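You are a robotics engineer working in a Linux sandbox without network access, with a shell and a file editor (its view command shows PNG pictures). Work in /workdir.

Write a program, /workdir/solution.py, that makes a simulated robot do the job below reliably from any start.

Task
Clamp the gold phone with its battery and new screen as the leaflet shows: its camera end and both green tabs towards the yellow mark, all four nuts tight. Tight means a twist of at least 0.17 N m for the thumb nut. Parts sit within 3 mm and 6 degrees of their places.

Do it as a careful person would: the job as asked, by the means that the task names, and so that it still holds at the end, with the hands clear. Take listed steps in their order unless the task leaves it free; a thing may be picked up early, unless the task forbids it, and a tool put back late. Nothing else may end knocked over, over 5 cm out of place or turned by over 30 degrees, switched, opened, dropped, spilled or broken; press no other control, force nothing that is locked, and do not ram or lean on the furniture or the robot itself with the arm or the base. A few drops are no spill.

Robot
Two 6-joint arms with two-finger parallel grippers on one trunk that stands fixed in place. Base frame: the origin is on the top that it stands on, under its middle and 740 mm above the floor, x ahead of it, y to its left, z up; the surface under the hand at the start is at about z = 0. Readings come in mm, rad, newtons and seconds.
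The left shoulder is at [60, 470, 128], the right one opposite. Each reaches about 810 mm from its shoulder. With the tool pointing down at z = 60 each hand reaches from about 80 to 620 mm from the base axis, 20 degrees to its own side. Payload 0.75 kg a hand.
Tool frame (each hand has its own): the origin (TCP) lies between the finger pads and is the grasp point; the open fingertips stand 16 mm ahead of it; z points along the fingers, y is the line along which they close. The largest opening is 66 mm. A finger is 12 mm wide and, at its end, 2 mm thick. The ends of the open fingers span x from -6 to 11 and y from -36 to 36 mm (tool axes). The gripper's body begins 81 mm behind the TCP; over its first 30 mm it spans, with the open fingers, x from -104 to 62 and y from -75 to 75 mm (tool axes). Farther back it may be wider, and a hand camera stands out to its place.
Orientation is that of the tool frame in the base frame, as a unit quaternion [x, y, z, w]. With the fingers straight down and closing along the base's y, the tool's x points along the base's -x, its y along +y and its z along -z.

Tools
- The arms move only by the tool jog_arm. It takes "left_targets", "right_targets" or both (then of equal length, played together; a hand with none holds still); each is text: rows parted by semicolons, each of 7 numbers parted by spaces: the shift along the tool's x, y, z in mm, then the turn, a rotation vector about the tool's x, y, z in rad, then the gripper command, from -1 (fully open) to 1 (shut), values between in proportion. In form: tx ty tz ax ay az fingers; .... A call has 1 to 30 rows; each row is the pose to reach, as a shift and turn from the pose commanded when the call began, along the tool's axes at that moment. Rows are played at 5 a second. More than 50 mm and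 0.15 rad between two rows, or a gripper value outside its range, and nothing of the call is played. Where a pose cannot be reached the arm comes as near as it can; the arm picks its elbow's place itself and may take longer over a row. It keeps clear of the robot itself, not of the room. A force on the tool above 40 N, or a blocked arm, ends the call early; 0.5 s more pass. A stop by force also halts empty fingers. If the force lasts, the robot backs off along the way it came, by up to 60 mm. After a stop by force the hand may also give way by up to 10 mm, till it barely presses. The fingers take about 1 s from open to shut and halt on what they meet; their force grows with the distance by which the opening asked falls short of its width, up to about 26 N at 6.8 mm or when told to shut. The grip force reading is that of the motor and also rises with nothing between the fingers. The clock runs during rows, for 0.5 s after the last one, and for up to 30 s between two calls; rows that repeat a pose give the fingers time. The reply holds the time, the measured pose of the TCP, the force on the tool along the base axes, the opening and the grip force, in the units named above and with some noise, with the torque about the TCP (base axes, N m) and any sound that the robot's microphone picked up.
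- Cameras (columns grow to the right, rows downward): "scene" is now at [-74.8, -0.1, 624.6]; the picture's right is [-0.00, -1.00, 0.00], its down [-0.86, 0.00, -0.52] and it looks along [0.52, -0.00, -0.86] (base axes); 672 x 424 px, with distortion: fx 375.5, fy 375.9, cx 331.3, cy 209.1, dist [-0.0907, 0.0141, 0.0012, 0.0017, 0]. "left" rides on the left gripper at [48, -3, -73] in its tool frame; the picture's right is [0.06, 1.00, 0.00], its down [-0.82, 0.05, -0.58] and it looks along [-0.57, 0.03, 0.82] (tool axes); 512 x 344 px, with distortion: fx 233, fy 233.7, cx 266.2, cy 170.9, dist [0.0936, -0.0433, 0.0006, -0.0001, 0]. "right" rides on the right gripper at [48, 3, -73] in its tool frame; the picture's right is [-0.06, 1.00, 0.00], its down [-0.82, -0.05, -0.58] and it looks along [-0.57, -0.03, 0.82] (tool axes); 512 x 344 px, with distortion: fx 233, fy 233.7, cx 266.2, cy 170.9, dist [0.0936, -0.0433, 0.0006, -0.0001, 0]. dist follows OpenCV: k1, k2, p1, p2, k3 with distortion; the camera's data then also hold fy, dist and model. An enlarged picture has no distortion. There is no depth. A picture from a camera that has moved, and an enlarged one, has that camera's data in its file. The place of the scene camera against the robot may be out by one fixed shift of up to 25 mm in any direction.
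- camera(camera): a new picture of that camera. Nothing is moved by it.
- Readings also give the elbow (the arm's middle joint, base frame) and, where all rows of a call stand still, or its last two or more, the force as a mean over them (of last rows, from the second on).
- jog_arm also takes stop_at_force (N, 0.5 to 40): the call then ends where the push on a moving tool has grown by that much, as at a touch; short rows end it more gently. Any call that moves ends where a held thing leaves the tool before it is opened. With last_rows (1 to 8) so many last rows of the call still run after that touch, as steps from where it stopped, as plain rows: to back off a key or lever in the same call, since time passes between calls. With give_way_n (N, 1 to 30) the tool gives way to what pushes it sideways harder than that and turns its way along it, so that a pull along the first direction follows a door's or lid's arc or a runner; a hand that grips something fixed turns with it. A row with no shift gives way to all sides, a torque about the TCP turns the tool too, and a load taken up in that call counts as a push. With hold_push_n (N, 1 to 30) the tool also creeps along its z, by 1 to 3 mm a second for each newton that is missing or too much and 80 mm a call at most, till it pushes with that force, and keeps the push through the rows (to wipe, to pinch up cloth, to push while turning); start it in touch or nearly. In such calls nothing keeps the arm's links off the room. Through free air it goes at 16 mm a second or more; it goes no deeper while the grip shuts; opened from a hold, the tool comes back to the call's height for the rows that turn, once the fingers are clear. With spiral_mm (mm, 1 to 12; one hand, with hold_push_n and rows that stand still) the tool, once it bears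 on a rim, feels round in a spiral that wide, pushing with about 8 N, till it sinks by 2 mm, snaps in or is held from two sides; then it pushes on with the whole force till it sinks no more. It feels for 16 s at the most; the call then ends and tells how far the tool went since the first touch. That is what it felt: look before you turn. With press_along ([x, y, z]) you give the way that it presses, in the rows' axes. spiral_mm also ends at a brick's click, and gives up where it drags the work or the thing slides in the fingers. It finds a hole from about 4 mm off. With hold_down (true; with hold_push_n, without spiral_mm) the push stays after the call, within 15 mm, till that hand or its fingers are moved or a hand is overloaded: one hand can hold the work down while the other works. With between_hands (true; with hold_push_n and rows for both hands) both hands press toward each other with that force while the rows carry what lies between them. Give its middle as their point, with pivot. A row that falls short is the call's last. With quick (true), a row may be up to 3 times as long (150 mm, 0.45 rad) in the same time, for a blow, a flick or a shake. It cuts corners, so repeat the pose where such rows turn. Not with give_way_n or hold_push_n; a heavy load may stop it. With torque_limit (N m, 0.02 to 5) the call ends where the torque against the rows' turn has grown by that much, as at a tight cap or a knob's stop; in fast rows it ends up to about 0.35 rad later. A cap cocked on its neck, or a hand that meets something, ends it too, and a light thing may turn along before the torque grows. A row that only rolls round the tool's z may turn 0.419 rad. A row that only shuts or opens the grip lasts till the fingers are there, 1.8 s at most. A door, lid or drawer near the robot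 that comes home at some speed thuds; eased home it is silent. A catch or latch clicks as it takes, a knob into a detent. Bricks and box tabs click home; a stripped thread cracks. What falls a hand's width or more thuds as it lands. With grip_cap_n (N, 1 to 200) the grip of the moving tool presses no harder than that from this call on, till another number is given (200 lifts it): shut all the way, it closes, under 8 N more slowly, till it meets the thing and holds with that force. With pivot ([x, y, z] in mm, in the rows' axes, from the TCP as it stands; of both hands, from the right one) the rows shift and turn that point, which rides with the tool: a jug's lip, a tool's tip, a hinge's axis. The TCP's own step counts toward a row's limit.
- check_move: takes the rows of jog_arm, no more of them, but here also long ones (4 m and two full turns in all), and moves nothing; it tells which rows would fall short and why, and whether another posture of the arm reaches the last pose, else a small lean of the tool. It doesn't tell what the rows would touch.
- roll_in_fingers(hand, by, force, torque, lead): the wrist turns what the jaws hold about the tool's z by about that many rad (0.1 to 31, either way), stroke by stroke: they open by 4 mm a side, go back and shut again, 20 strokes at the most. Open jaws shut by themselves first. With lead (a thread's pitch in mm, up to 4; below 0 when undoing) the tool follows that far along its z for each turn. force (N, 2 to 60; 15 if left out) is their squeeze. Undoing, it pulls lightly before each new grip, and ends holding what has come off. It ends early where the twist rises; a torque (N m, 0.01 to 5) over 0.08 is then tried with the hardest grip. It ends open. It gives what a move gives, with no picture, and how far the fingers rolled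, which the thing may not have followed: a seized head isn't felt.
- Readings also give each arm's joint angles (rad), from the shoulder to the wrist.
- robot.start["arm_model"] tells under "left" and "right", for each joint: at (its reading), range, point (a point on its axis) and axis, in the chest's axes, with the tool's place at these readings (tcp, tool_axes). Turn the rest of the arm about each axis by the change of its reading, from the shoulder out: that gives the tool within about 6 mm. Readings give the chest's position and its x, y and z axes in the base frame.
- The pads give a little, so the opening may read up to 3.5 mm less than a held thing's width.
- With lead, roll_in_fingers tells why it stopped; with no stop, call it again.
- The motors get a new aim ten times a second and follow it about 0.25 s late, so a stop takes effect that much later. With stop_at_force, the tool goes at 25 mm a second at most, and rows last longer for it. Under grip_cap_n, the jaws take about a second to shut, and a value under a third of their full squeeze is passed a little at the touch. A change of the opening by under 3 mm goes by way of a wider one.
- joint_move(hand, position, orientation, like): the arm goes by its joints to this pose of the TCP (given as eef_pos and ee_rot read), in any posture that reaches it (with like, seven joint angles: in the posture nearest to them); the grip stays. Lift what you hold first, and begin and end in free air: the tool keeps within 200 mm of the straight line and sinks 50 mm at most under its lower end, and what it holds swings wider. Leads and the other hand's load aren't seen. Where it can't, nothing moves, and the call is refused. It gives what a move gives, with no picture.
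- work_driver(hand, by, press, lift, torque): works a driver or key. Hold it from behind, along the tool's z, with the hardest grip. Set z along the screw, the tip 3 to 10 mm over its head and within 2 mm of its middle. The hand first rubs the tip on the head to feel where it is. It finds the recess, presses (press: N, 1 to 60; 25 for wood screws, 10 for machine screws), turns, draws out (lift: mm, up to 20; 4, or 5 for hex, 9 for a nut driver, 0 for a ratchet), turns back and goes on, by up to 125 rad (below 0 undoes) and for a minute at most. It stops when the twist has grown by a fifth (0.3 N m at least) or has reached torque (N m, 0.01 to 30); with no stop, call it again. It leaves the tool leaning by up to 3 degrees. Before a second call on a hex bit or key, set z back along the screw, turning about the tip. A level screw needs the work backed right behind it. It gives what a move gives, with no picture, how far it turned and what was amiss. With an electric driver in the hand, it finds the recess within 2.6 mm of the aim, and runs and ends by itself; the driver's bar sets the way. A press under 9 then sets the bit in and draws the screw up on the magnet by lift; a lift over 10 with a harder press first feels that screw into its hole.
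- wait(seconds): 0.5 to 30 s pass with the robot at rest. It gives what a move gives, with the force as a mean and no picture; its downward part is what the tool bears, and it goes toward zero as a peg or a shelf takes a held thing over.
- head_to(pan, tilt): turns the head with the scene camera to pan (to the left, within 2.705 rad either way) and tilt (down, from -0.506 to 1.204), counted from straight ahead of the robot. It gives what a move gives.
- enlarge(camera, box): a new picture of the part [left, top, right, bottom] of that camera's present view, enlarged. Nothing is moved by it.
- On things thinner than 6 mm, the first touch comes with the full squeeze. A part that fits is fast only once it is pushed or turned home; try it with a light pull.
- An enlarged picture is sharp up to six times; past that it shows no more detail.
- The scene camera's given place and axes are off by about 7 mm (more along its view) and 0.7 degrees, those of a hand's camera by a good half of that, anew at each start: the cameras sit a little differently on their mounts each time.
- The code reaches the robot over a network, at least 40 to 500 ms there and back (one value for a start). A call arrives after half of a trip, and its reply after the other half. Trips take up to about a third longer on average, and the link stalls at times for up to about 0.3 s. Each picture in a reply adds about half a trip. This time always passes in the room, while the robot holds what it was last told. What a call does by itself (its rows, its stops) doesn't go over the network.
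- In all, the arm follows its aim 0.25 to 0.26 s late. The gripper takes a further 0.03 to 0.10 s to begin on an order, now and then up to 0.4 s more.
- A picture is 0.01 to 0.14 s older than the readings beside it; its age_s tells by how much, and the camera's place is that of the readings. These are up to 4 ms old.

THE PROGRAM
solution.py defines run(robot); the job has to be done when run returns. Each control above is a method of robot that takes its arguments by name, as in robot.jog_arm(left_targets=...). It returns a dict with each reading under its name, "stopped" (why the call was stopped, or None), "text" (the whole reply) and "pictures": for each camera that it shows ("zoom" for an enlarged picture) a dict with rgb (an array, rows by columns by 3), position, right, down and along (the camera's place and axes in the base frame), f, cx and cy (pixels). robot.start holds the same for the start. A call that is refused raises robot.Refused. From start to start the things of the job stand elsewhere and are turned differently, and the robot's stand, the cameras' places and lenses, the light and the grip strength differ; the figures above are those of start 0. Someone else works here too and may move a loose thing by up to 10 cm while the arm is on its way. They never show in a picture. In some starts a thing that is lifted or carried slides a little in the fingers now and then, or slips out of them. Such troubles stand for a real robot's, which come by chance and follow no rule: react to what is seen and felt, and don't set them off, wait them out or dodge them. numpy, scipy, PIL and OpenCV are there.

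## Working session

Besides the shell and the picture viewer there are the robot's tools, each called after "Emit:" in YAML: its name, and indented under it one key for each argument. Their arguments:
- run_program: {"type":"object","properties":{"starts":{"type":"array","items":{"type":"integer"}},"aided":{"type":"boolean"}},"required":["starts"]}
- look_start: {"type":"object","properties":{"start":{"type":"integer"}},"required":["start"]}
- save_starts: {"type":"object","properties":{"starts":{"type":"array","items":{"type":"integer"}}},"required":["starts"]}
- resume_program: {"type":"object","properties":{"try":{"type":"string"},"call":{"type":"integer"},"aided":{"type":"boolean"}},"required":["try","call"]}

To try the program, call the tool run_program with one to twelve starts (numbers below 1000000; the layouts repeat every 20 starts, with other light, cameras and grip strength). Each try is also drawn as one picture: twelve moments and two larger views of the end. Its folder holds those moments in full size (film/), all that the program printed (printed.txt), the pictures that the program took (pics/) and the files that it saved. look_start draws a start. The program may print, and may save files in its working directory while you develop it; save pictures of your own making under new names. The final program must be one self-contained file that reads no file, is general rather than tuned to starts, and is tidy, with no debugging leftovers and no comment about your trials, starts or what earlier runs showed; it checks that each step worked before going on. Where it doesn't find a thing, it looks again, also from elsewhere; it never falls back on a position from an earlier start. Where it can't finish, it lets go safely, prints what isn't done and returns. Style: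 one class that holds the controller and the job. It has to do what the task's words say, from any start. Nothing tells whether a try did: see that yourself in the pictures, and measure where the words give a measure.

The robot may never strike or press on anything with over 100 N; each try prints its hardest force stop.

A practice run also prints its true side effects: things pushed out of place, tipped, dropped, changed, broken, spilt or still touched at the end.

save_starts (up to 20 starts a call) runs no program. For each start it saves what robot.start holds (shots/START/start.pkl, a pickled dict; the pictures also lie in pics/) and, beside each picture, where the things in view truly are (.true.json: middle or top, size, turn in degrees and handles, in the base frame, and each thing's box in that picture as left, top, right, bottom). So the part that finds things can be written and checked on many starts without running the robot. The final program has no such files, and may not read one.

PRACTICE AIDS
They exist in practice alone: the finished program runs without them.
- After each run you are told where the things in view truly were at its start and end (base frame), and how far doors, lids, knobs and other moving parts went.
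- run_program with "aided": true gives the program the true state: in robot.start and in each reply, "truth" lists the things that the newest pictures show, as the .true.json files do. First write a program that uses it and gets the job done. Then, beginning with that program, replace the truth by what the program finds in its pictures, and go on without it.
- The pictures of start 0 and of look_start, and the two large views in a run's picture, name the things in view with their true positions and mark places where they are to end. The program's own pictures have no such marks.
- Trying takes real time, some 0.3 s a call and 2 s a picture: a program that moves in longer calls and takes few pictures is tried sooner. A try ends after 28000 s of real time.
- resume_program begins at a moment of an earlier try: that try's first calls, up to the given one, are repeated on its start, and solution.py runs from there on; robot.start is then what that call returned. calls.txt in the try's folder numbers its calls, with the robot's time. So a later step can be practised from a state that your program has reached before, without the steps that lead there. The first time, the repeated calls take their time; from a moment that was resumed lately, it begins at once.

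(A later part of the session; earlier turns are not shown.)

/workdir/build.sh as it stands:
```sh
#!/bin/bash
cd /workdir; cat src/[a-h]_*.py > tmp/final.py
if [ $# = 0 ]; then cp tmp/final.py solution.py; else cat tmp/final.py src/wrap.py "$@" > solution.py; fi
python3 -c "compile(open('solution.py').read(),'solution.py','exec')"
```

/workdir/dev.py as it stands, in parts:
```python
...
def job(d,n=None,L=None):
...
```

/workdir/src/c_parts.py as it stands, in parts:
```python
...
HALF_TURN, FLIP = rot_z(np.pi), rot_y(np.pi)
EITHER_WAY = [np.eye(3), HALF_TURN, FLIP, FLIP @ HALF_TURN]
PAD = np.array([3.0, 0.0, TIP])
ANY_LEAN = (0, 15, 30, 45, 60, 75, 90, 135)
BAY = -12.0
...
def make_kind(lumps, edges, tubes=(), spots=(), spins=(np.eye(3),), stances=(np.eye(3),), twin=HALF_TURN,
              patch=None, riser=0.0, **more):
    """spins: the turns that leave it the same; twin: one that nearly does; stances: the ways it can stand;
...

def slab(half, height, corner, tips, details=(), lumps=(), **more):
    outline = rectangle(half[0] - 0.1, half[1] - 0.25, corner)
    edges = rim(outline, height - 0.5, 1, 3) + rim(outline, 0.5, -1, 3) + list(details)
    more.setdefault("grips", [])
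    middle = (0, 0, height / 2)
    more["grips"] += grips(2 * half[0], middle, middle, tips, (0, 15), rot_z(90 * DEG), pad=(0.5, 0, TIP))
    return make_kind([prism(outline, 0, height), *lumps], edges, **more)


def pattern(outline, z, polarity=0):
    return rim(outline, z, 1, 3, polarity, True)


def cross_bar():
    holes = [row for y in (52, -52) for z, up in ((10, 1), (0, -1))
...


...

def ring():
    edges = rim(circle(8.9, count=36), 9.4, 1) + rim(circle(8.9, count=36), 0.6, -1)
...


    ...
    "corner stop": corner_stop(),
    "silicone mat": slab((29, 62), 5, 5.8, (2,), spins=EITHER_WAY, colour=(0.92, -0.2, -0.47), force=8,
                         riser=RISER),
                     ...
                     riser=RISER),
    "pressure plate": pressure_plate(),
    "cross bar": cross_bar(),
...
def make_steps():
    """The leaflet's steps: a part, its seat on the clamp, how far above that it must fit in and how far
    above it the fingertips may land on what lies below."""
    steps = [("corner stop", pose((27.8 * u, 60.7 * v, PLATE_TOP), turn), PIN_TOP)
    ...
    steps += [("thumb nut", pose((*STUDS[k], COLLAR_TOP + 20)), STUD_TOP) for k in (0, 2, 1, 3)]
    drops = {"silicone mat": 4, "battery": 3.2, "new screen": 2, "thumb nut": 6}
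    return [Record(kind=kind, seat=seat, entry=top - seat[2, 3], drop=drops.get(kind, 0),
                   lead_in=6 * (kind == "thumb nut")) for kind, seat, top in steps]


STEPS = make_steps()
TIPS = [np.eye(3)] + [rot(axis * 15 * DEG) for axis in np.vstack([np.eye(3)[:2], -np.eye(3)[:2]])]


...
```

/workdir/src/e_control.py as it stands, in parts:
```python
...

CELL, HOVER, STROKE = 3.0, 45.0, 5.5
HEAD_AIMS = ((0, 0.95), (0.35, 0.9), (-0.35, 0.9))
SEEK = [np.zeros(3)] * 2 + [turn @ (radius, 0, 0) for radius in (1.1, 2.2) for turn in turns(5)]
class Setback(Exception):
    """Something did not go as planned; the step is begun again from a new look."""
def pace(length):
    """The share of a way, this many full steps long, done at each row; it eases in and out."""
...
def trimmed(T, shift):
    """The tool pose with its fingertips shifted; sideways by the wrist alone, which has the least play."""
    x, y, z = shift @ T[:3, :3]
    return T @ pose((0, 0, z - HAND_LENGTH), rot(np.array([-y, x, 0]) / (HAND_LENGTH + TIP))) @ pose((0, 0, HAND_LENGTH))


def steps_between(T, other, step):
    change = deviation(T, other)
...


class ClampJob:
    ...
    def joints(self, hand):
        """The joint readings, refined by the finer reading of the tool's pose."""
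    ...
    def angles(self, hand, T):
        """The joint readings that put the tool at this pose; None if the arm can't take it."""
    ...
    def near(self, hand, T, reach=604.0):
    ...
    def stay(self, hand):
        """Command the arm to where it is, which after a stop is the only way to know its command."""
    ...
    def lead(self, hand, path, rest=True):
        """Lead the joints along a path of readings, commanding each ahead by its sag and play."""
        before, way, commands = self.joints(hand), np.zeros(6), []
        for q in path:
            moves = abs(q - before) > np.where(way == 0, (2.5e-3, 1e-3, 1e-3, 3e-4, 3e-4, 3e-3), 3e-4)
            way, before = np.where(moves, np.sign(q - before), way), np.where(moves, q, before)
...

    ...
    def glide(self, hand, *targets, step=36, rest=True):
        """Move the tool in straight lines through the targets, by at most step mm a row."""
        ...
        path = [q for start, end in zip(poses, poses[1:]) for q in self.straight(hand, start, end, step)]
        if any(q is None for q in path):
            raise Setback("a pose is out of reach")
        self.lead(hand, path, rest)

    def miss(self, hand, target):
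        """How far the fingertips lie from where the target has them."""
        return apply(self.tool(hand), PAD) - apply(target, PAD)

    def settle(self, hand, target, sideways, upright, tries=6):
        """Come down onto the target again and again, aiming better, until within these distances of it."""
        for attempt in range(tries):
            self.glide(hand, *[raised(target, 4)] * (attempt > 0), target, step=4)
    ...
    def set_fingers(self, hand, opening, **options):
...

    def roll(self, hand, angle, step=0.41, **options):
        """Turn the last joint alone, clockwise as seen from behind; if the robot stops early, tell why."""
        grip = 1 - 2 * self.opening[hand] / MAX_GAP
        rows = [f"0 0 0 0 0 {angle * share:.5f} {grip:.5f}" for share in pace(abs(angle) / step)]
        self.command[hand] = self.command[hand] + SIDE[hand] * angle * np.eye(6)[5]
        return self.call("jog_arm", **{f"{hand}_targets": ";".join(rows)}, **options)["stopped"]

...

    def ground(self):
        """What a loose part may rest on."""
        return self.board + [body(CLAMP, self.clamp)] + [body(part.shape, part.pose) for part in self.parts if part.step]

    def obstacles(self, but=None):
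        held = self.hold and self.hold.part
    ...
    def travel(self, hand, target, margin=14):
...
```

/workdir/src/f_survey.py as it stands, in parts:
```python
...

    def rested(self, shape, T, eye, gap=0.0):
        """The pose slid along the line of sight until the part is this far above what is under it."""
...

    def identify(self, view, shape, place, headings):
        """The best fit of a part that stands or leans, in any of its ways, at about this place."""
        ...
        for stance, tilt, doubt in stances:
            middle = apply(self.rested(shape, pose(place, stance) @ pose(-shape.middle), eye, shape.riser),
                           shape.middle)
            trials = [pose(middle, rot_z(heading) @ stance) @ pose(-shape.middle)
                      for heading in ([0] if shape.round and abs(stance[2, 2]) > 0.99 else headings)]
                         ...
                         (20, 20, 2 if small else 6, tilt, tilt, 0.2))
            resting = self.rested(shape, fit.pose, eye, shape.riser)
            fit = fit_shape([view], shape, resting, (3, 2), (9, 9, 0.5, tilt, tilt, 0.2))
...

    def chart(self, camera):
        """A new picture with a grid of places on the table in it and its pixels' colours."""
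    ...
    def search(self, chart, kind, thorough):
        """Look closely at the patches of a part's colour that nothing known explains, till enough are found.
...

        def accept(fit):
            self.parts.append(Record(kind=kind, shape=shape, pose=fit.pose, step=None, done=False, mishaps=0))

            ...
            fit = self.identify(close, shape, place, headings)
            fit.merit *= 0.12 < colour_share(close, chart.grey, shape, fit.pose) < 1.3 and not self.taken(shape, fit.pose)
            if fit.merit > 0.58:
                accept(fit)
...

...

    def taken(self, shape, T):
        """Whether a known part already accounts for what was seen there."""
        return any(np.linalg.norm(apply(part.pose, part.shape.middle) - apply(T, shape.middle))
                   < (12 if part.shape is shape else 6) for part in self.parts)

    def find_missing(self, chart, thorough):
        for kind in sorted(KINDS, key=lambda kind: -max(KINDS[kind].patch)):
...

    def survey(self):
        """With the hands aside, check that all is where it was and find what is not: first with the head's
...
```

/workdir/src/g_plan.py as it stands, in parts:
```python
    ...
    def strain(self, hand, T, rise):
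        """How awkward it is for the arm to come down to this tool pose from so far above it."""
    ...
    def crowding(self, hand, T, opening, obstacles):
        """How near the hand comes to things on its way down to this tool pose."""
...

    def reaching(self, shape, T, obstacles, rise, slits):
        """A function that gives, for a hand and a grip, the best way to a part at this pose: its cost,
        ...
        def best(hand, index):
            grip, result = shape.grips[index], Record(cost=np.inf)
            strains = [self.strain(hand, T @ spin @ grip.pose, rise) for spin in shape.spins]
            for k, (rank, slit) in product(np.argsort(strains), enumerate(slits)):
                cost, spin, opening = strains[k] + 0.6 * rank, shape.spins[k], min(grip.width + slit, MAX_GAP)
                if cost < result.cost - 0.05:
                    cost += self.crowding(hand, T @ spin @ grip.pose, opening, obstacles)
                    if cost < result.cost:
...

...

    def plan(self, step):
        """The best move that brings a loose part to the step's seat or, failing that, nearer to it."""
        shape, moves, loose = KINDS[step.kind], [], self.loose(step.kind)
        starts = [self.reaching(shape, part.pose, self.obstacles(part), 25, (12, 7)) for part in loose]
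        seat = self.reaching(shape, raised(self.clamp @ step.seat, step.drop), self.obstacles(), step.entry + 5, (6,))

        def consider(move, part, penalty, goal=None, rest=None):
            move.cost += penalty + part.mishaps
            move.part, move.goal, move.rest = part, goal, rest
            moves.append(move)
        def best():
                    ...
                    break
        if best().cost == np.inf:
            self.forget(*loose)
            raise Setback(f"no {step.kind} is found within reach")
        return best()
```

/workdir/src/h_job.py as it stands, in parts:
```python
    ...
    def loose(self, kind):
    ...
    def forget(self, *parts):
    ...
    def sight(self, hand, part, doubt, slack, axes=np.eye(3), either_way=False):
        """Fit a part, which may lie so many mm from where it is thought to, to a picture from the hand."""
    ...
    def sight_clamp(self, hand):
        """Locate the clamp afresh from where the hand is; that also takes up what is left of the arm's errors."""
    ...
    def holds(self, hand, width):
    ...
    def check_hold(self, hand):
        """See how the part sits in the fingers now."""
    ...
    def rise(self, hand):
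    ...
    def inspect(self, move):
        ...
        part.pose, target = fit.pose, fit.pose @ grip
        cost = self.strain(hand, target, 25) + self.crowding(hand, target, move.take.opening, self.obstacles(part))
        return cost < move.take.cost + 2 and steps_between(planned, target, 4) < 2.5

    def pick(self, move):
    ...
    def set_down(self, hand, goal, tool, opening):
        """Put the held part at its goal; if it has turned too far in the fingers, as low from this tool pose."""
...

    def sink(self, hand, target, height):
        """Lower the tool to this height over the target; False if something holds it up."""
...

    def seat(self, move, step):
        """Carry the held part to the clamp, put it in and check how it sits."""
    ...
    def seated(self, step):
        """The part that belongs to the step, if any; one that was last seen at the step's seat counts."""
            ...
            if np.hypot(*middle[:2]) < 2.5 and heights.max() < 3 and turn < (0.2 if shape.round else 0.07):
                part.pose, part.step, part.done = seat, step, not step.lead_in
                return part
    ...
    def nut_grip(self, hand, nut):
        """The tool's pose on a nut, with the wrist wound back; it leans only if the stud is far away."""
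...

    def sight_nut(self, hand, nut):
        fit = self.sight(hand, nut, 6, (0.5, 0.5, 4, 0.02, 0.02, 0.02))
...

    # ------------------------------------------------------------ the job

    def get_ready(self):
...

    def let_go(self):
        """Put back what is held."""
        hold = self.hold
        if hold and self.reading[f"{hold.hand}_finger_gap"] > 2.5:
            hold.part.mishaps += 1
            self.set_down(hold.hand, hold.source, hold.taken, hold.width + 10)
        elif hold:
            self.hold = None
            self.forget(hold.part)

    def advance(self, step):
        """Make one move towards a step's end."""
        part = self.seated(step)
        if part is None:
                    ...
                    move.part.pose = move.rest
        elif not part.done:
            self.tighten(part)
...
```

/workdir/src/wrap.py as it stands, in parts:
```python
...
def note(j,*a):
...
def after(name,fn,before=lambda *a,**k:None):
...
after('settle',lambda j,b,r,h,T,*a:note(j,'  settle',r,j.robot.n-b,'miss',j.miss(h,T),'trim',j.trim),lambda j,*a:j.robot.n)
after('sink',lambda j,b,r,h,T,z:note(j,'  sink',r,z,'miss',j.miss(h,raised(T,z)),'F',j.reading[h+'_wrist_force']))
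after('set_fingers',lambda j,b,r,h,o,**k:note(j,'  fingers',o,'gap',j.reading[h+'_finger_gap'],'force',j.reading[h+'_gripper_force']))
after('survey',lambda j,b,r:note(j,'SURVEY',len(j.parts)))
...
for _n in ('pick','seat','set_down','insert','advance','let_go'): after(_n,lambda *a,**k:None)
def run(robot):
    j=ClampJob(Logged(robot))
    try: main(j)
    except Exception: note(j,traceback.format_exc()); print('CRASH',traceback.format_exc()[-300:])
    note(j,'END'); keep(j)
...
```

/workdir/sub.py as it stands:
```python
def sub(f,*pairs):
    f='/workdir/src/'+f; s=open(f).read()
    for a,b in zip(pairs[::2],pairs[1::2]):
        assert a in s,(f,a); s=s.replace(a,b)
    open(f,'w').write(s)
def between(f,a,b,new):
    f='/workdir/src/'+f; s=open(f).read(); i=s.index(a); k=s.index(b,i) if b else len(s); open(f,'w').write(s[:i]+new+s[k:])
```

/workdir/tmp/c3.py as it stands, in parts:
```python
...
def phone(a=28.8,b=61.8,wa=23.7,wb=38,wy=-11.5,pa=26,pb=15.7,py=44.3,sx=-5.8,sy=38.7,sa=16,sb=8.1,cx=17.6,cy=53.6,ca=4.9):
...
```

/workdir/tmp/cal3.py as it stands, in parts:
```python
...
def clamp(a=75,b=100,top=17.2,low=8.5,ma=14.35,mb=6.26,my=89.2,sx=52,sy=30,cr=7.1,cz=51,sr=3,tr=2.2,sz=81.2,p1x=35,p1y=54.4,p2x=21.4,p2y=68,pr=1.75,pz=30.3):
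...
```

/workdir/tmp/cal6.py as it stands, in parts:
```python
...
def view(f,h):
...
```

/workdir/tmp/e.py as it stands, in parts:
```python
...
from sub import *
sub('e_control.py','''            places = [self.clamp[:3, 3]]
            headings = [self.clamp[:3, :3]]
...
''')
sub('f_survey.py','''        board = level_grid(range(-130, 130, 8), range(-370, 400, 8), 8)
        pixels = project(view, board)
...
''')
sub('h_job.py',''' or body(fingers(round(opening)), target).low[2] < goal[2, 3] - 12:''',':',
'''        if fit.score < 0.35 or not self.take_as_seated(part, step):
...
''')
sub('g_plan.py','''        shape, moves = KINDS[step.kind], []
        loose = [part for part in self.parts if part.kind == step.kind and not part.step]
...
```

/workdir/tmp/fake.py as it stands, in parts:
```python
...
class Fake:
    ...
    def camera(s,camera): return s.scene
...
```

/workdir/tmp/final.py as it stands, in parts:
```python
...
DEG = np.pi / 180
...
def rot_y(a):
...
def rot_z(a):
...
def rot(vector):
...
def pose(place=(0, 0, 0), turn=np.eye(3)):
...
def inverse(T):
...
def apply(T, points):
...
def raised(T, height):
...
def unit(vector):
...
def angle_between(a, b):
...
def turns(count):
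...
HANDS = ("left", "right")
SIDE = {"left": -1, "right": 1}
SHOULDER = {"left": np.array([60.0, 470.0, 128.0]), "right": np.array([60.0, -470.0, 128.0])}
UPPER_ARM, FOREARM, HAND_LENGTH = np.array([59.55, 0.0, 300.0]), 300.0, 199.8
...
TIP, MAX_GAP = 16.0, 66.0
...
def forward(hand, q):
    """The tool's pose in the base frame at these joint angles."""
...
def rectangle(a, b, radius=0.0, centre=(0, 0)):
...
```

```bash
cd /workdir && python3 - <<'E'
from sub import *
# ---- parts
between('c_parts.py','def slab(','def pattern(','''def slab(half, height, corner, tips, details=(), lumps=(), **more):
    outline = rectangle(half[0] - 0.1, half[1] - 0.25, corner)
    edges = rim(outline, height - 0.5, 1, 3) + rim(outline, 0.5, -1, 3) + list(details)
    extent, more["grips"] = (0, 0, height / 2), more.get("grips", [])
    for share, cost in ((0, 0), (-0.3, 2.5), (0.3, 2.5), (-0.65, 5), (0.65, 5)):
        more["grips"] += grips(2 * half[0], (share * half[1], 0, height / 2), extent, tips, ANY_LEAN[:3],
                               rot_z(90 * DEG), cost, (0.5, 0, TIP))
    return make_kind(lumps or [prism(outline, 0, height)], edges, **more)


''')
between('c_parts.py','def cross_bar','def ring(','''def phone():
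    marks = pattern(rectangle(23.5, 37.45, 0, (0, BAY)), 8) + pattern(rectangle(25.9, 15.4, 0, (0, 43.4)), 8, -1)
    lumps = [block((-28.9, 28.9), ys, (0, top)) for ys, top in (((-61.7, 61.7), 3), ((-61.7, BAY - 37.5), 8),
                                                                ((BAY + 37.5, 61.7), 8))]
    lumps += [block((23.5 * side, 28.9 * side), (-61.7, 61.7), (0, 8)) for side in (1, -1)]
    return slab((29, 62), 8, 3, (1.5, 4), marks, lumps, colour=(0.17, -0.35, -0.2), force=20, riser=RISER,
                spots=[((x, y, 8), (x, -55, 8), 1, GREEN) for x in (-23.5, 23.5) for y in (31, 44)])


def cross_bar():
    holes = [row for y in (52, -52) for z, up in ((10, 1), (0, -1))
             for row in rim(circle(3.6, (0, y), 12), z, up, flat=True)]
    along = [grip for x in (-40, -18, 0, 18, 40)
             for grip in grips(20, (x, 0, 5), (0, 0, 5), (2, 4), ANY_LEAN[:4], rot_z(90 * DEG), (x / 28) ** 2)]
    return slab((10, 63), 10, 0, (), holes, spins=EITHER_WAY, stances=[np.eye(3), rot_y(90 * DEG)], grips=along,
                colour=(-0.46, 0.52, -0.65), force=20)


def pressure_plate():
    knob = rim(circle(9), 27.5, 1) + pattern(circle(9), 8, -1)
    lumps = [prism(rectangle(28.9, 61.75, 5.5), 0, 8), post(9, 8, 27.5)]
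    by_knob = [grip for turn in turns(12)[:6] for grip in grips(18, (0, 0, 18), (0, 0, 10), (3,), (0, 15), turn)]
    return slab((29, 62), 8, 5.5, (), knob, lumps, tubes=[(0, 0, 9, 8, 27.5)], spins=[np.eye(3), HALF_TURN],
                grips=by_knob, colour=(0, 0, -1.2), patch=(10, 10), force=200)


''')
between('c_parts.py','    "silicone mat": slab','    "pressure plate": pr','''    "silicone mat": slab((29, 62), 5, 5.8, (-1, 1.2), spins=EITHER_WAY, colour=(0.92, -0.2, -0.47), force=10,
                         riser=RISER),
    "gold phone": phone(),
    "battery": slab((22, 36), 5, 2, (0, 1.2), colour=(-0.28, 0.55, -0.55), force=12, riser=RISER,
                    spots=[((0, 31.5, 5), (0, -33, 5), 1, GREEN)]),
    "new screen": slab((29, 62), 3, 5.8, (-2.5, -0.7, 0.7), pattern(rectangle(24.6, 47, 0, (0, -1.1)), 3, -1),
                       colour=(0, 0, -1.15), patch=(25, 47), force=12, riser=RISER,
                       spots=[((-17.5, 53.5, 3), (17.5, -54, 3), 1, GREEN)]),
    "foam pad": slab((29, 62), 8, 5.8, (1.5, 3.5), spins=EITHER_WAY, colour=(-0.6, -0.42, -0.29), force=6,
                     riser=RISER),
''')
sub('c_parts.py','''how far above that it must fit in and how far
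    above it the fingertips may land on what lies below."""''','''how far above that it must fit in, how low the
    fingertips can follow it and how far above its seat it comes to rest on a thread."""''',
'''    drops = {"silicone mat": 4, "battery": 3.2, "new screen": 2, "thumb nut": 6}
''','''    floors = {"silicone mat": 26, "gold phone": 26, "battery": 33.6, "new screen": 33.6, "foam pad": 36.6}
''','drop=drops.get(kind, 0)','floor=floors.get(kind, 0)',
'''STEPS = make_steps()
''','''STEPS = make_steps()
STARTED, IN_PLACE, TIGHT = range(3)
''')
# ---- control
sub('e_control.py','''def steps_between(''','''def shortfall(T, floor):
    """How far a tool pose must be raised to keep the fingertips above this height."""
    return max(floor - apply(T, [(-2, 0, TIP), (8, 0, TIP)])[:, 2].min(), 0.0)


def steps_between(''',
'''    return T @ pose((0, 0, z - HAND_LENGTH), rot(np.array([-y, x, 0]) / (HAND_LENGTH + TIP))) @ pose((0, 0, HAND_LENGTH))
''','''    wrist = pose((0, 0, z - HAND_LENGTH), rot(np.array([-y, x, 0]) / (HAND_LENGTH + TIP)))
    return T @ wrist @ pose((0, 0, HAND_LENGTH))
''',
'''        before, way, commands = self.joints(hand), np.zeros(6), []
        for q in path:
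''','''        if any(q is None for q in path):
            raise Setback("a pose is out of reach")
        before, way, commands = self.joints(hand), np.zeros(6), []
        for q in path:
''',
'''        if any(q is None for q in path):
            raise Setback("a pose is out of reach")
        self.lead(hand, path, rest)
''','''        self.lead(hand, path, rest)

    def sway_down(self, hand, target, radius):
        """Sink to the target while the fingertips circle, which keeps a held part from jamming."""
        heights = np.r_[np.arange(self.miss(hand, target)[2], 0, -1.2), np.zeros(5)]
        sways = [radius * rot_z(row)[:, 0] for row in range(len(heights) - 1)] + [np.zeros(3)]
        self.lead(hand, [self.angles(hand, self.near(hand, trimmed(raised(target, height), self.trim + sway)))
                         for height, sway in zip(heights, sways)])
''',
'''    def roll(self, hand, angle, step=0.41, **options):
        """Turn the last joint alone, clockwise as seen from behind; if the robot stops early, tell why."""
        grip = 1 - 2 * self.opening[hand] / MAX_GAP
        rows = [f"0 0 0 0 0 {angle * share:.5f} {grip:.5f}" for share in pace(abs(angle) / step)]
''','''    def roll(self, hand, angle, **options):
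        """Set the fingers, then turn the last joint alone, clockwise; if the robot stops early, tell why."""
        grip = 1 - 2 * self.opening[hand] / MAX_GAP
        rows = [f"0 0 0 0 0 {angle * share:.5f} {grip:.5f}" for share in (0, *pace(abs(angle) / 0.41))]
''',
'''    def ground(self):
        """What a loose part may rest on."""
        return self.board + [body(CLAMP, self.clamp)] + [body(part.shape, part.pose) for part in self.parts if part.step]

''','')
# ---- survey
between('f_survey.py','    def rested(','    def identify(','''    def rested(self, shape, T, eye, piled=True):
        """The pose slid along the line of sight until the part lies on its riser or on whatever is under it."""
        things = [body(CLAMP, self.clamp)] + [body(part.shape, part.pose) for part in self.parts if piled or part.step]
        for _ in range(3):
            ray, points = apply(T, shape.middle) - eye, apply(raised(T, 30), shape.points)
            fall = min(height_above(points, self.board) - shape.riser, height_above(points, things))
            T = pose(ray / ray[2] * (30 - fall)) @ T
        return T

''')
sub('f_survey.py','''            middle = apply(self.rested(shape, pose(place, stance) @ pose(-shape.middle), eye, shape.riser),
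                           shape.middle)
''','''            middle = apply(self.rested(shape, pose(place, stance) @ pose(-shape.middle), eye, False), shape.middle)
''','self.rested(shape, fit.pose, eye, shape.riser)','self.rested(shape, fit.pose, eye)',
'step=None, done=False, mishaps=0','step=None, stage=None, mishaps=0',
'''            fit.merit *= 0.12 < colour_share(close, chart.grey, shape, fit.pose) < 1.3 and not self.taken(shape, fit.pose)
''','''            coloured = 0.12 < colour_share(close, chart.grey, shape, fit.pose) < 1.3
            fit.merit *= coloured and not self.taken(shape, fit.pose)
''',
'''                   < (12 if part.shape is shape else 6) for part in self.parts)''',
'''                   < (12 if part.shape is shape else 6 * (shape.radius < 30)) for part in self.parts)''')
# ---- plan
sub('g_plan.py','def reaching(self, shape, T, obstacles, rise, slits):','def reaching(self, shape, T, obstacles, rise, slits, floor=-np.inf):',
'''            strains = [self.strain(hand, T @ spin @ grip.pose, rise) for spin in shape.spins]
''','''            tools = [T @ spin @ grip.pose for spin in shape.spins]
            strains = [self.strain(hand, tool, rise) for tool in tools]
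''','''self.crowding(hand, T @ spin @ grip.pose, opening, obstacles)''','''self.crowding(hand, raised(tools[k], shortfall(tools[k], floor)), opening, obstacles)''',
'''    def plan(self, step):
        """The best move that brings a loose part to the step's seat or, failing that, nearer to it."""
''','''    def best_move(self, step, leeway):
        """The best move that brings a loose part to the step's seat or, failing that, nearer to it.
        leeway: by how much the fingertips may land too early on what lies beside the part."""
''','''        starts = [self.reaching(shape, part.pose, self.obstacles(part), 25, (12, 7)) for part in loose]
        seat = self.reaching(shape, raised(self.clamp @ step.seat, step.drop), self.obstacles(), step.entry + 5, (6,))
''','''        starts = [self.reaching(shape, raised(part.pose, leeway), self.obstacles(part), 25, (12, 7)) for part in loose]
        seat = self.reaching(shape, raised(self.clamp @ step.seat, step.lead_in), self.obstacles(), step.entry + 5,
                             (6,), step.floor)
''','move.part, move.goal, move.rest = part, goal, rest','move.part, move.goal, move.rest, move.leeway = part, goal, rest, leeway',
'''        if best().cost == np.inf:
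            self.forget(*loose)
            raise Setback(f"no {step.kind} is found within reach")
        return best()''','''        return best()

    def plan(self, step):
        for leeway in (0, 2.5, 6):
            move = self.best_move(step, leeway)
            if move.cost < np.inf:
                return move
        self.forget(*self.loose(step.kind))
        raise Setback(f"no {step.kind} is found within reach")''')
# ---- job
sub('h_job.py','''        cost = self.strain(hand, target, 25) + self.crowding(hand, target, move.take.opening, self.obstacles(part))
        return cost < move.take.cost + 2 and steps_between(planned, target, 4) < 2.5
''','''        cost = self.crowding(hand, raised(target, move.leeway), move.take.opening, self.obstacles(part))
        return cost + self.strain(hand, target, 25) < move.take.cost + 2 and steps_between(planned, target, 4) < 2.5
''','part.pose, part.step, part.done = seat, step, not step.lead_in','part.pose, part.step, part.stage = seat, step, STARTED if step.lead_in else IN_PLACE')
between('h_job.py','    def sink(','    def seat(','''    def standing_off(self, hand, seat):
        """How far the held part's middle lies from where the seat has it, and how high its highest point."""
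        self.check_hold(hand)
        part = self.hold.part
        points = np.vstack([part.shape.middle, part.shape.points])
        offsets = apply(part.pose, points) - apply(seat, points)
        return offsets[0], offsets[:, 2].max()

    def feed(self, hand, step, seat, target):
        """Lower the held part, which is over its seat, as far as the fingers can follow; False if it catches."""
        drop = max(shortfall(target, step.floor), step.lead_in)
        first = max(step.entry - 5, drop - 1)
        self.glide(hand, raised(target, first), step=3)
        middle, top = self.standing_off(hand, seat)
        if top > first + 3.2:
            return False
        if drop > step.entry - 2:
            return np.hypot(*middle[:2]) < 0.9
        for push in (1, 2, 3) if first > drop else ():
            target = raised(target, (seat @ inverse(self.hold.pose) - target)[2, 3])
            drop = max(shortfall(target, step.floor), step.lead_in)
            self.sway_down(hand, raised(target, drop - push), 1.3 if self.hold.part.shape.radius > 30 else 0.7)
            middle, top = self.standing_off(hand, seat)
            if middle[2] < drop + 3 and top < max(step.entry - 6, drop + 2.5):
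                return True
            downhill = (self.hold.part.pose @ inverse(seat))[:3, 2] * (1, 1, 0)
            target = pose(np.clip(15 * downhill, -1, 1)) @ target
        return first <= drop

    def insert(self, hand, step, spin):
        """Feed the held part into its seat; each time that it catches, draw back and aim a little aside."""
        seat = self.clamp @ step.seat @ spin
        for aside in SEEK:
            target = pose(aside) @ seat @ inverse(self.hold.pose)
            above = max(step.entry, shortfall(target, step.floor)) + 2.5
            self.settle(hand, raised(target, above), 0.5, 1.0, 4)
            if self.feed(hand, step, seat, target):
                return
            tilt = angle_between(self.hold.part.pose[:3, 2], seat[:3, 2])
            self.glide(hand, raised(target, above + 1.5 + tilt * self.hold.part.shape.radius), step=6, rest=False)
        raise Setback(f"the {step.kind} does not go in")

''')
between('h_job.py','    def sight_nut(','    # ------------------------------------------------------------ the job','''    def reach_nut(self, nut):
        """Bring the nearer hand over a nut."""
        hand = min(HANDS, key=lambda hand: np.linalg.norm(apply(self.origin, SHOULDER[hand]) - nut.pose[:3, 3]))
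        self.opening[hand] = NUT_OPENING
        self.travel(hand, self.near(hand, raised(self.nut_grip(hand, nut), 25)))
        self.sight_clamp(hand)
        return hand

    def sight_nut(self, hand, nut):
        """How far above its seat the nut still is."""
        fit = self.sight(hand, nut, 6, (0.5, 0.5, 4, 0.02, 0.02, 0.02))
        seat = (self.clamp @ nut.step.seat)[:3, 3]
        if fit.score < 0.4 or np.linalg.norm((fit.pose[:3, 3] - seat)[:2]) > 4:
            self.forget(nut)
            raise Setback("the thumb nut is not on its stud")
        nut.pose = pose(np.r_[seat[:2], fit.pose[2, 3]])
        return fit.pose[2, 3] - seat[2]

    def grip_nut(self, hand, nut):
        target = self.nut_grip(hand, nut)
        miss = self.miss(hand, target)
        if np.hypot(*miss[:2]) > 1.8 or abs(miss[2]) > 2.2:
            self.settle(hand, target, 1.2, 1.5, 4)
        self.set_fingers(hand, 0, grip_cap_n=200)
        if not self.holds(hand, NUT_WIDTH):
            self.set_fingers(hand, NUT_OPENING)
            raise Setback("the fingers do not meet the thumb nut as they should")

    def free_nut(self, hand, stopped):
        """Open the fingers and wind the wrist back."""
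        self.opening[hand] = NUT_OPENING
        if stopped:
            self.roll(hand, 0)
            self.stay(hand)
        self.roll(hand, -SIDE[hand] * self.command[hand][5] - STROKE / 2)

    def run_down(self, nut):
        """Turn a nut down its stud, stroke by stroke, until it meets its ring."""
        hand = self.reach_nut(nut)
        height = self.sight_nut(hand, nut)
        for _ in range(14):
            self.grip_nut(hand, nut)
            if height > nut.step.lead_in - 1:
                self.glide(hand, raised(self.nut_grip(hand, nut), -2), step=3)
            stopped = self.roll(hand, STROKE, torque_limit=0.15)
            self.free_nut(hand, stopped)
            height = self.sight_nut(hand, nut)
            if stopped and height < 1.5:
                nut.stage = IN_PLACE
                break
        self.rise(hand)

    def tighten(self, nut):
        """Turn a nut on, a little at a time, until the twist is well over what is asked and the wrist's friction."""
        hand = self.reach_nut(nut)
        if self.sight_nut(hand, nut) < 2:
            self.grip_nut(hand, nut)
            for _ in range(10):
                self.roll(hand, 0.05)
                twisting = self.reading[f"{hand}_torque"] @ forward(hand, self.joints(hand))[:3, 2]
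                if abs(twisting) > TIGHT_READING and self.holds(hand, NUT_WIDTH):
                    nut.stage = TIGHT
                    break
            self.set_fingers(hand, NUT_OPENING)
        if nut.stage != TIGHT:
            nut.stage = STARTED
        self.rise(hand)

''')
between('h_job.py','    def let_go(','    def advance(','''    def let_go(self):
        """Put back what is held, if it still is."""
        hold = self.hold
        if hold:
            self.set_fingers(hold.hand, 0)
            hold.part.mishaps += 1
            if self.reading[f"{hold.hand}_finger_gap"] > 2.5:
                self.set_down(hold.hand, hold.source, hold.taken, hold.width + 10)
            else:
                self.hold = None
                self.forget(hold.part)

''')
between('h_job.py','        elif not part.done:','def run(robot)','''        elif part.stage == STARTED:
            self.run_down(part)
        elif part.stage == IN_PLACE and step.lead_in:
            self.tighten(part)

    def reached(self, step, stage):
        return any(part.step is step and part.stage >= stage for part in self.parts)

    def carry_out(self, step, stage, tries=16):
        upset = False
        for _ in range(tries):
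            try:
                if upset:
                    self.let_go()
                    self.survey()
                    upset = False
                if not self.seated(step) or not self.reached(step, stage):
                    self.advance(step)
            except (Setback, self.robot.Refused) as setback:
                print(f"Trying again: {setback}.")
                upset = True
            if self.reached(step, stage):
                return
        raise Setback(f"the {step.kind} could not be put on")

    def run(self):
        work = [(step, IN_PLACE) for step in STEPS] + [(step, TIGHT) for step in STEPS if step.lead_in]
        try:
            self.get_ready()
            for step, stage in work:
                self.carry_out(step, stage)
        except (Setback, self.robot.Refused) as setback:
            print(f"Giving up: {setback}.")
        for finish in (self.let_go, self.park_both):
            with suppress(Setback, self.robot.Refused):
                finish()
        left = [("tighten a " if stage == TIGHT else "put on a ") + step.kind
                for step, stage in work if not self.reached(step, stage)]
        print(f"Not done: {', '.join(left)}." if left else "The phone is clamped and all four nuts are tight.")


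''')
sub('e_control.py','''CELL, HOVER, STROKE = 3.0, 45.0, 5.5
''','''CELL, HOVER = 3.0, 45.0
STROKE, NUT_WIDTH, NUT_OPENING, TIGHT_READING = 5.5, 24.0, 40.0, 0.4
''')
sub('wrap.py','''after('sink',lambda j,b,r,h,T,z:note(j,'  sink',r,z,'miss',j.miss(h,raised(T,z)),'F',j.reading[h+'_wrist_force']))
''','''after('feed',lambda j,b,r,h,st,seat,T:note(j,'  sink',bool(r)))
after('standing_off',lambda j,b,r,h,seat:note(j,'  off',r[0],r[1],'F',j.reading[h+'_wrist_force']))
after('sway_down',lambda j,b,r,h,T,rad:note(j,'  sway miss',j.miss(h,T)))
def tq(j,h): return round(float(j.reading[h+'_torque']@forward(h,j.joints(h))[:3,2]),2)
after('roll',lambda j,b,r,h,a,**k:a>0 and note(j,'STROKE' if a>1 else '  turn',h,abs(j.joints(h)[5]-b),'tq',tq(j,h),'gap',j.reading[h+'_finger_gap'],r or '',j.reading['text'][-90:] if 'sound' in j.reading['text'] else ''),lambda j,h,*a,**k:j.joints(h)[5])
after('sight_nut',lambda j,b,r,h,n:note(j,'  nut height',r))
after('tighten',lambda j,b,r,n:note(j,'TIGHT',n.stage),keep)
after('run_down',lambda j,b,r,n:note(j,'TIGHT run',n.stage),keep)
class Cap(BaseException): pass
CAP=9999
def capped(j,*a):
    if j.reading['time_s']>CAP: raise Cap()
after('advance',lambda *a:None,capped)
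''','''    except Exception: note''','''    except Cap: print('CAP')
    except Exception: note''')
E
cat > src/exp7.py <<'E'
CAP=2100
E
cat > sum.sh <<'E'
#!/bin/bash
# sum.sh run start [from-call] [to-call]
python3 - "$@" <<'P'
import sys,re,glob
d=glob.glob(f'/workdir/runs/{int(sys.argv[1]):03d}_start{sys.argv[2]}')[0]
a=int(sys.argv[3]) if len(sys.argv)>3 else None; b=int(sys.argv[4]) if len(sys.argv)>4 else 1e9
n=0; line=''
for l in open(d+'/dev.txt'):
    m=re.match(r'\[(\d+) (\d+)s [^\]]*\] *(.*)',l); t=m.group(3) if m else l.strip(); n=int(m.group(1)) if m else n
    t=re.sub(r' +',' ',t).replace('[ ','[').replace(' ]',']').replace('; the commanded pose is now the measured one','')
    if a is not None:
        if a<=n<=b: print(n,t[:150])
        continue
    if t.startswith('PLAN'):
        p=re.match(r'PLAN (\d+) (\w+ )?(\w+) (l|r)\w+ cost (\S+) at .*?\] tilt (\d+) lean (\d+) \d+ (.*)',t)
        line+=f" |{n} {p[1]}{p[4]}"+(f" c{float(p[5]):.0f}" if float(p[5])>1 else '')+(f" t{p[6]}" if int(p[6])>5 and int(p[6])<175 else '')+(f" L{p[7]}" if int(p[7])>8 else '')+('' if p[8]=='seat' else ' stage')+':'
    elif t.startswith('sight'):
        s=float(re.search(r'score (\S+)',t).group(1))
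        if s<0.55: line+=f' s{s:.2f}'
    elif t.startswith('sink'): line+='v' if 'True' in t else 'X'
    elif t.startswith('sway'): line+='~'
    elif t.startswith('STROKE'): line+='O' if 'stop' in t else 'o'
    elif t.startswith('turn'): last=re.search(r'tq (\S+)',t)[1]; line+='.'
    elif t.startswith('TIGHT run'): line+='' if t[-1]=='1' else '!'
    elif t.startswith('TIGHT'): line+=(last if 'last' in dir() else '')+('' if t[-1]=='2' else '!')+' '
    elif t.startswith('SETBACK'): line+=f' <{n} '+t[11:64]+'>'
    elif t.startswith('SURVEY'): line+=' S'+t[7:]
    elif t.startswith(('GAVE','END','Trace','REFUSED')): line+=f' {t[:60]}'+(f' {n} {m.group(2)}s' if t=='END' else '')
print(d[-9:].split('start')[1],line)
P
E
./build.sh src/exp7.py && python3 - <<'E'
from dev import *
import time
for d,n,k in (('runs/019_start0',164,4),('runs/019_start0',281,5),('runs/019_start0',302,6),('runs/019_start3',180,4),('runs/019_start14',248,6),('runs/019_start12',232,7),('runs/019_start12',232,8),('runs/019_start12',232,9),('runs/019_start12',232,10)):
    j=job(d,n); t=time.time()
    if d[-2:]=='12':
        for i in range(5,k):
            p=j.loose(STEPS[i].kind)[0]; p.step=STEPS[i]; p.pose=j.clamp@STEPS[i].seat
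    ps=j.loose(STEPS[k].kind)
    try:
        m=j.plan(STEPS[k]); print(d,k,m.hand,round(m.cost,2),m.leeway,apply(m.grip.pose,PAD),m.goal is None,round(time.time()-t,1),ps[0].pose[:3,3])
    except Setback as e: print(d,k,e,round(time.time()-t,1),[p.pose[:3,3] for p in ps])
E
```

```text
runs/019_start0 4 left 0.09 0 [-0.  -2.5 -1. ] True 0.2 [-95.22 359.4   16.16]
runs/019_start0 5 left 0.08 0 [0.  2.5 1.5] True 0.2 [-95.2  204.76  16.38]
runs/019_start0 6 left 0.05 0 [0.  2.5 0. ] True 0.2 [ -0.57 204.61  16.21]
runs/019_start3 4 left 0.58 6 [-0.  -2.5  1.2] True 1.4 [-38.23 243.78  19.17]
runs/019_start14 6 right 6.57 0 [ -0.   -12.48   0.41] True 5.1 [  1.8  -22.57  47.06]
runs/019_start12 7 left 0.04 0 [ 0.   2.5 -2.5] True 0.3 [ 94.74 204.5   16.29]
runs/019_start12 8 left 0.04 0 [-0.  -2.5  1.5] True 0.2 [ -0.29 359.39  16.24]
runs/019_start12 9 left 0.17 0 [-0.  0. 11.] True 0.1 [143.55 433.57   8.39]
runs/019_start12 10 right 0.93 0 [ -0.   -17.27   2.27] True 0.6 [ 109.73 -352.84    8.42]
```

```bash
cd /workdir && python3 - <<'E'
from sub import *
between('f_survey.py','    def taken(','    def find_missing(','''    def taken(self, view, shape, T):
        """Whether a known part already accounts for what was seen in that direction."""
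        eye = view.camera[:3, 3]
        way = unit(apply(T, shape.middle) - eye)
        return any(np.linalg.norm(np.cross(apply(part.pose, part.shape.middle) - eye, way))
                   < (12 if part.shape is shape else 0 if part.step else 6) for part in self.parts)

''')
sub('f_survey.py','self.taken(shape, fit.pose)','self.taken(chart.view, shape, fit.pose)','self.rested(shape, fit.pose, eye)','self.rested(shape, fit.pose, eye, not small)','eye, piled=True','eye, piled')
sub('h_job.py','''                if not self.seated(step) or not self.reached(step, stage):
                    self.advance(step)
''','''                self.advance(step)
''')
E
./build.sh src/exp7.py
```

```text
(no output)
```

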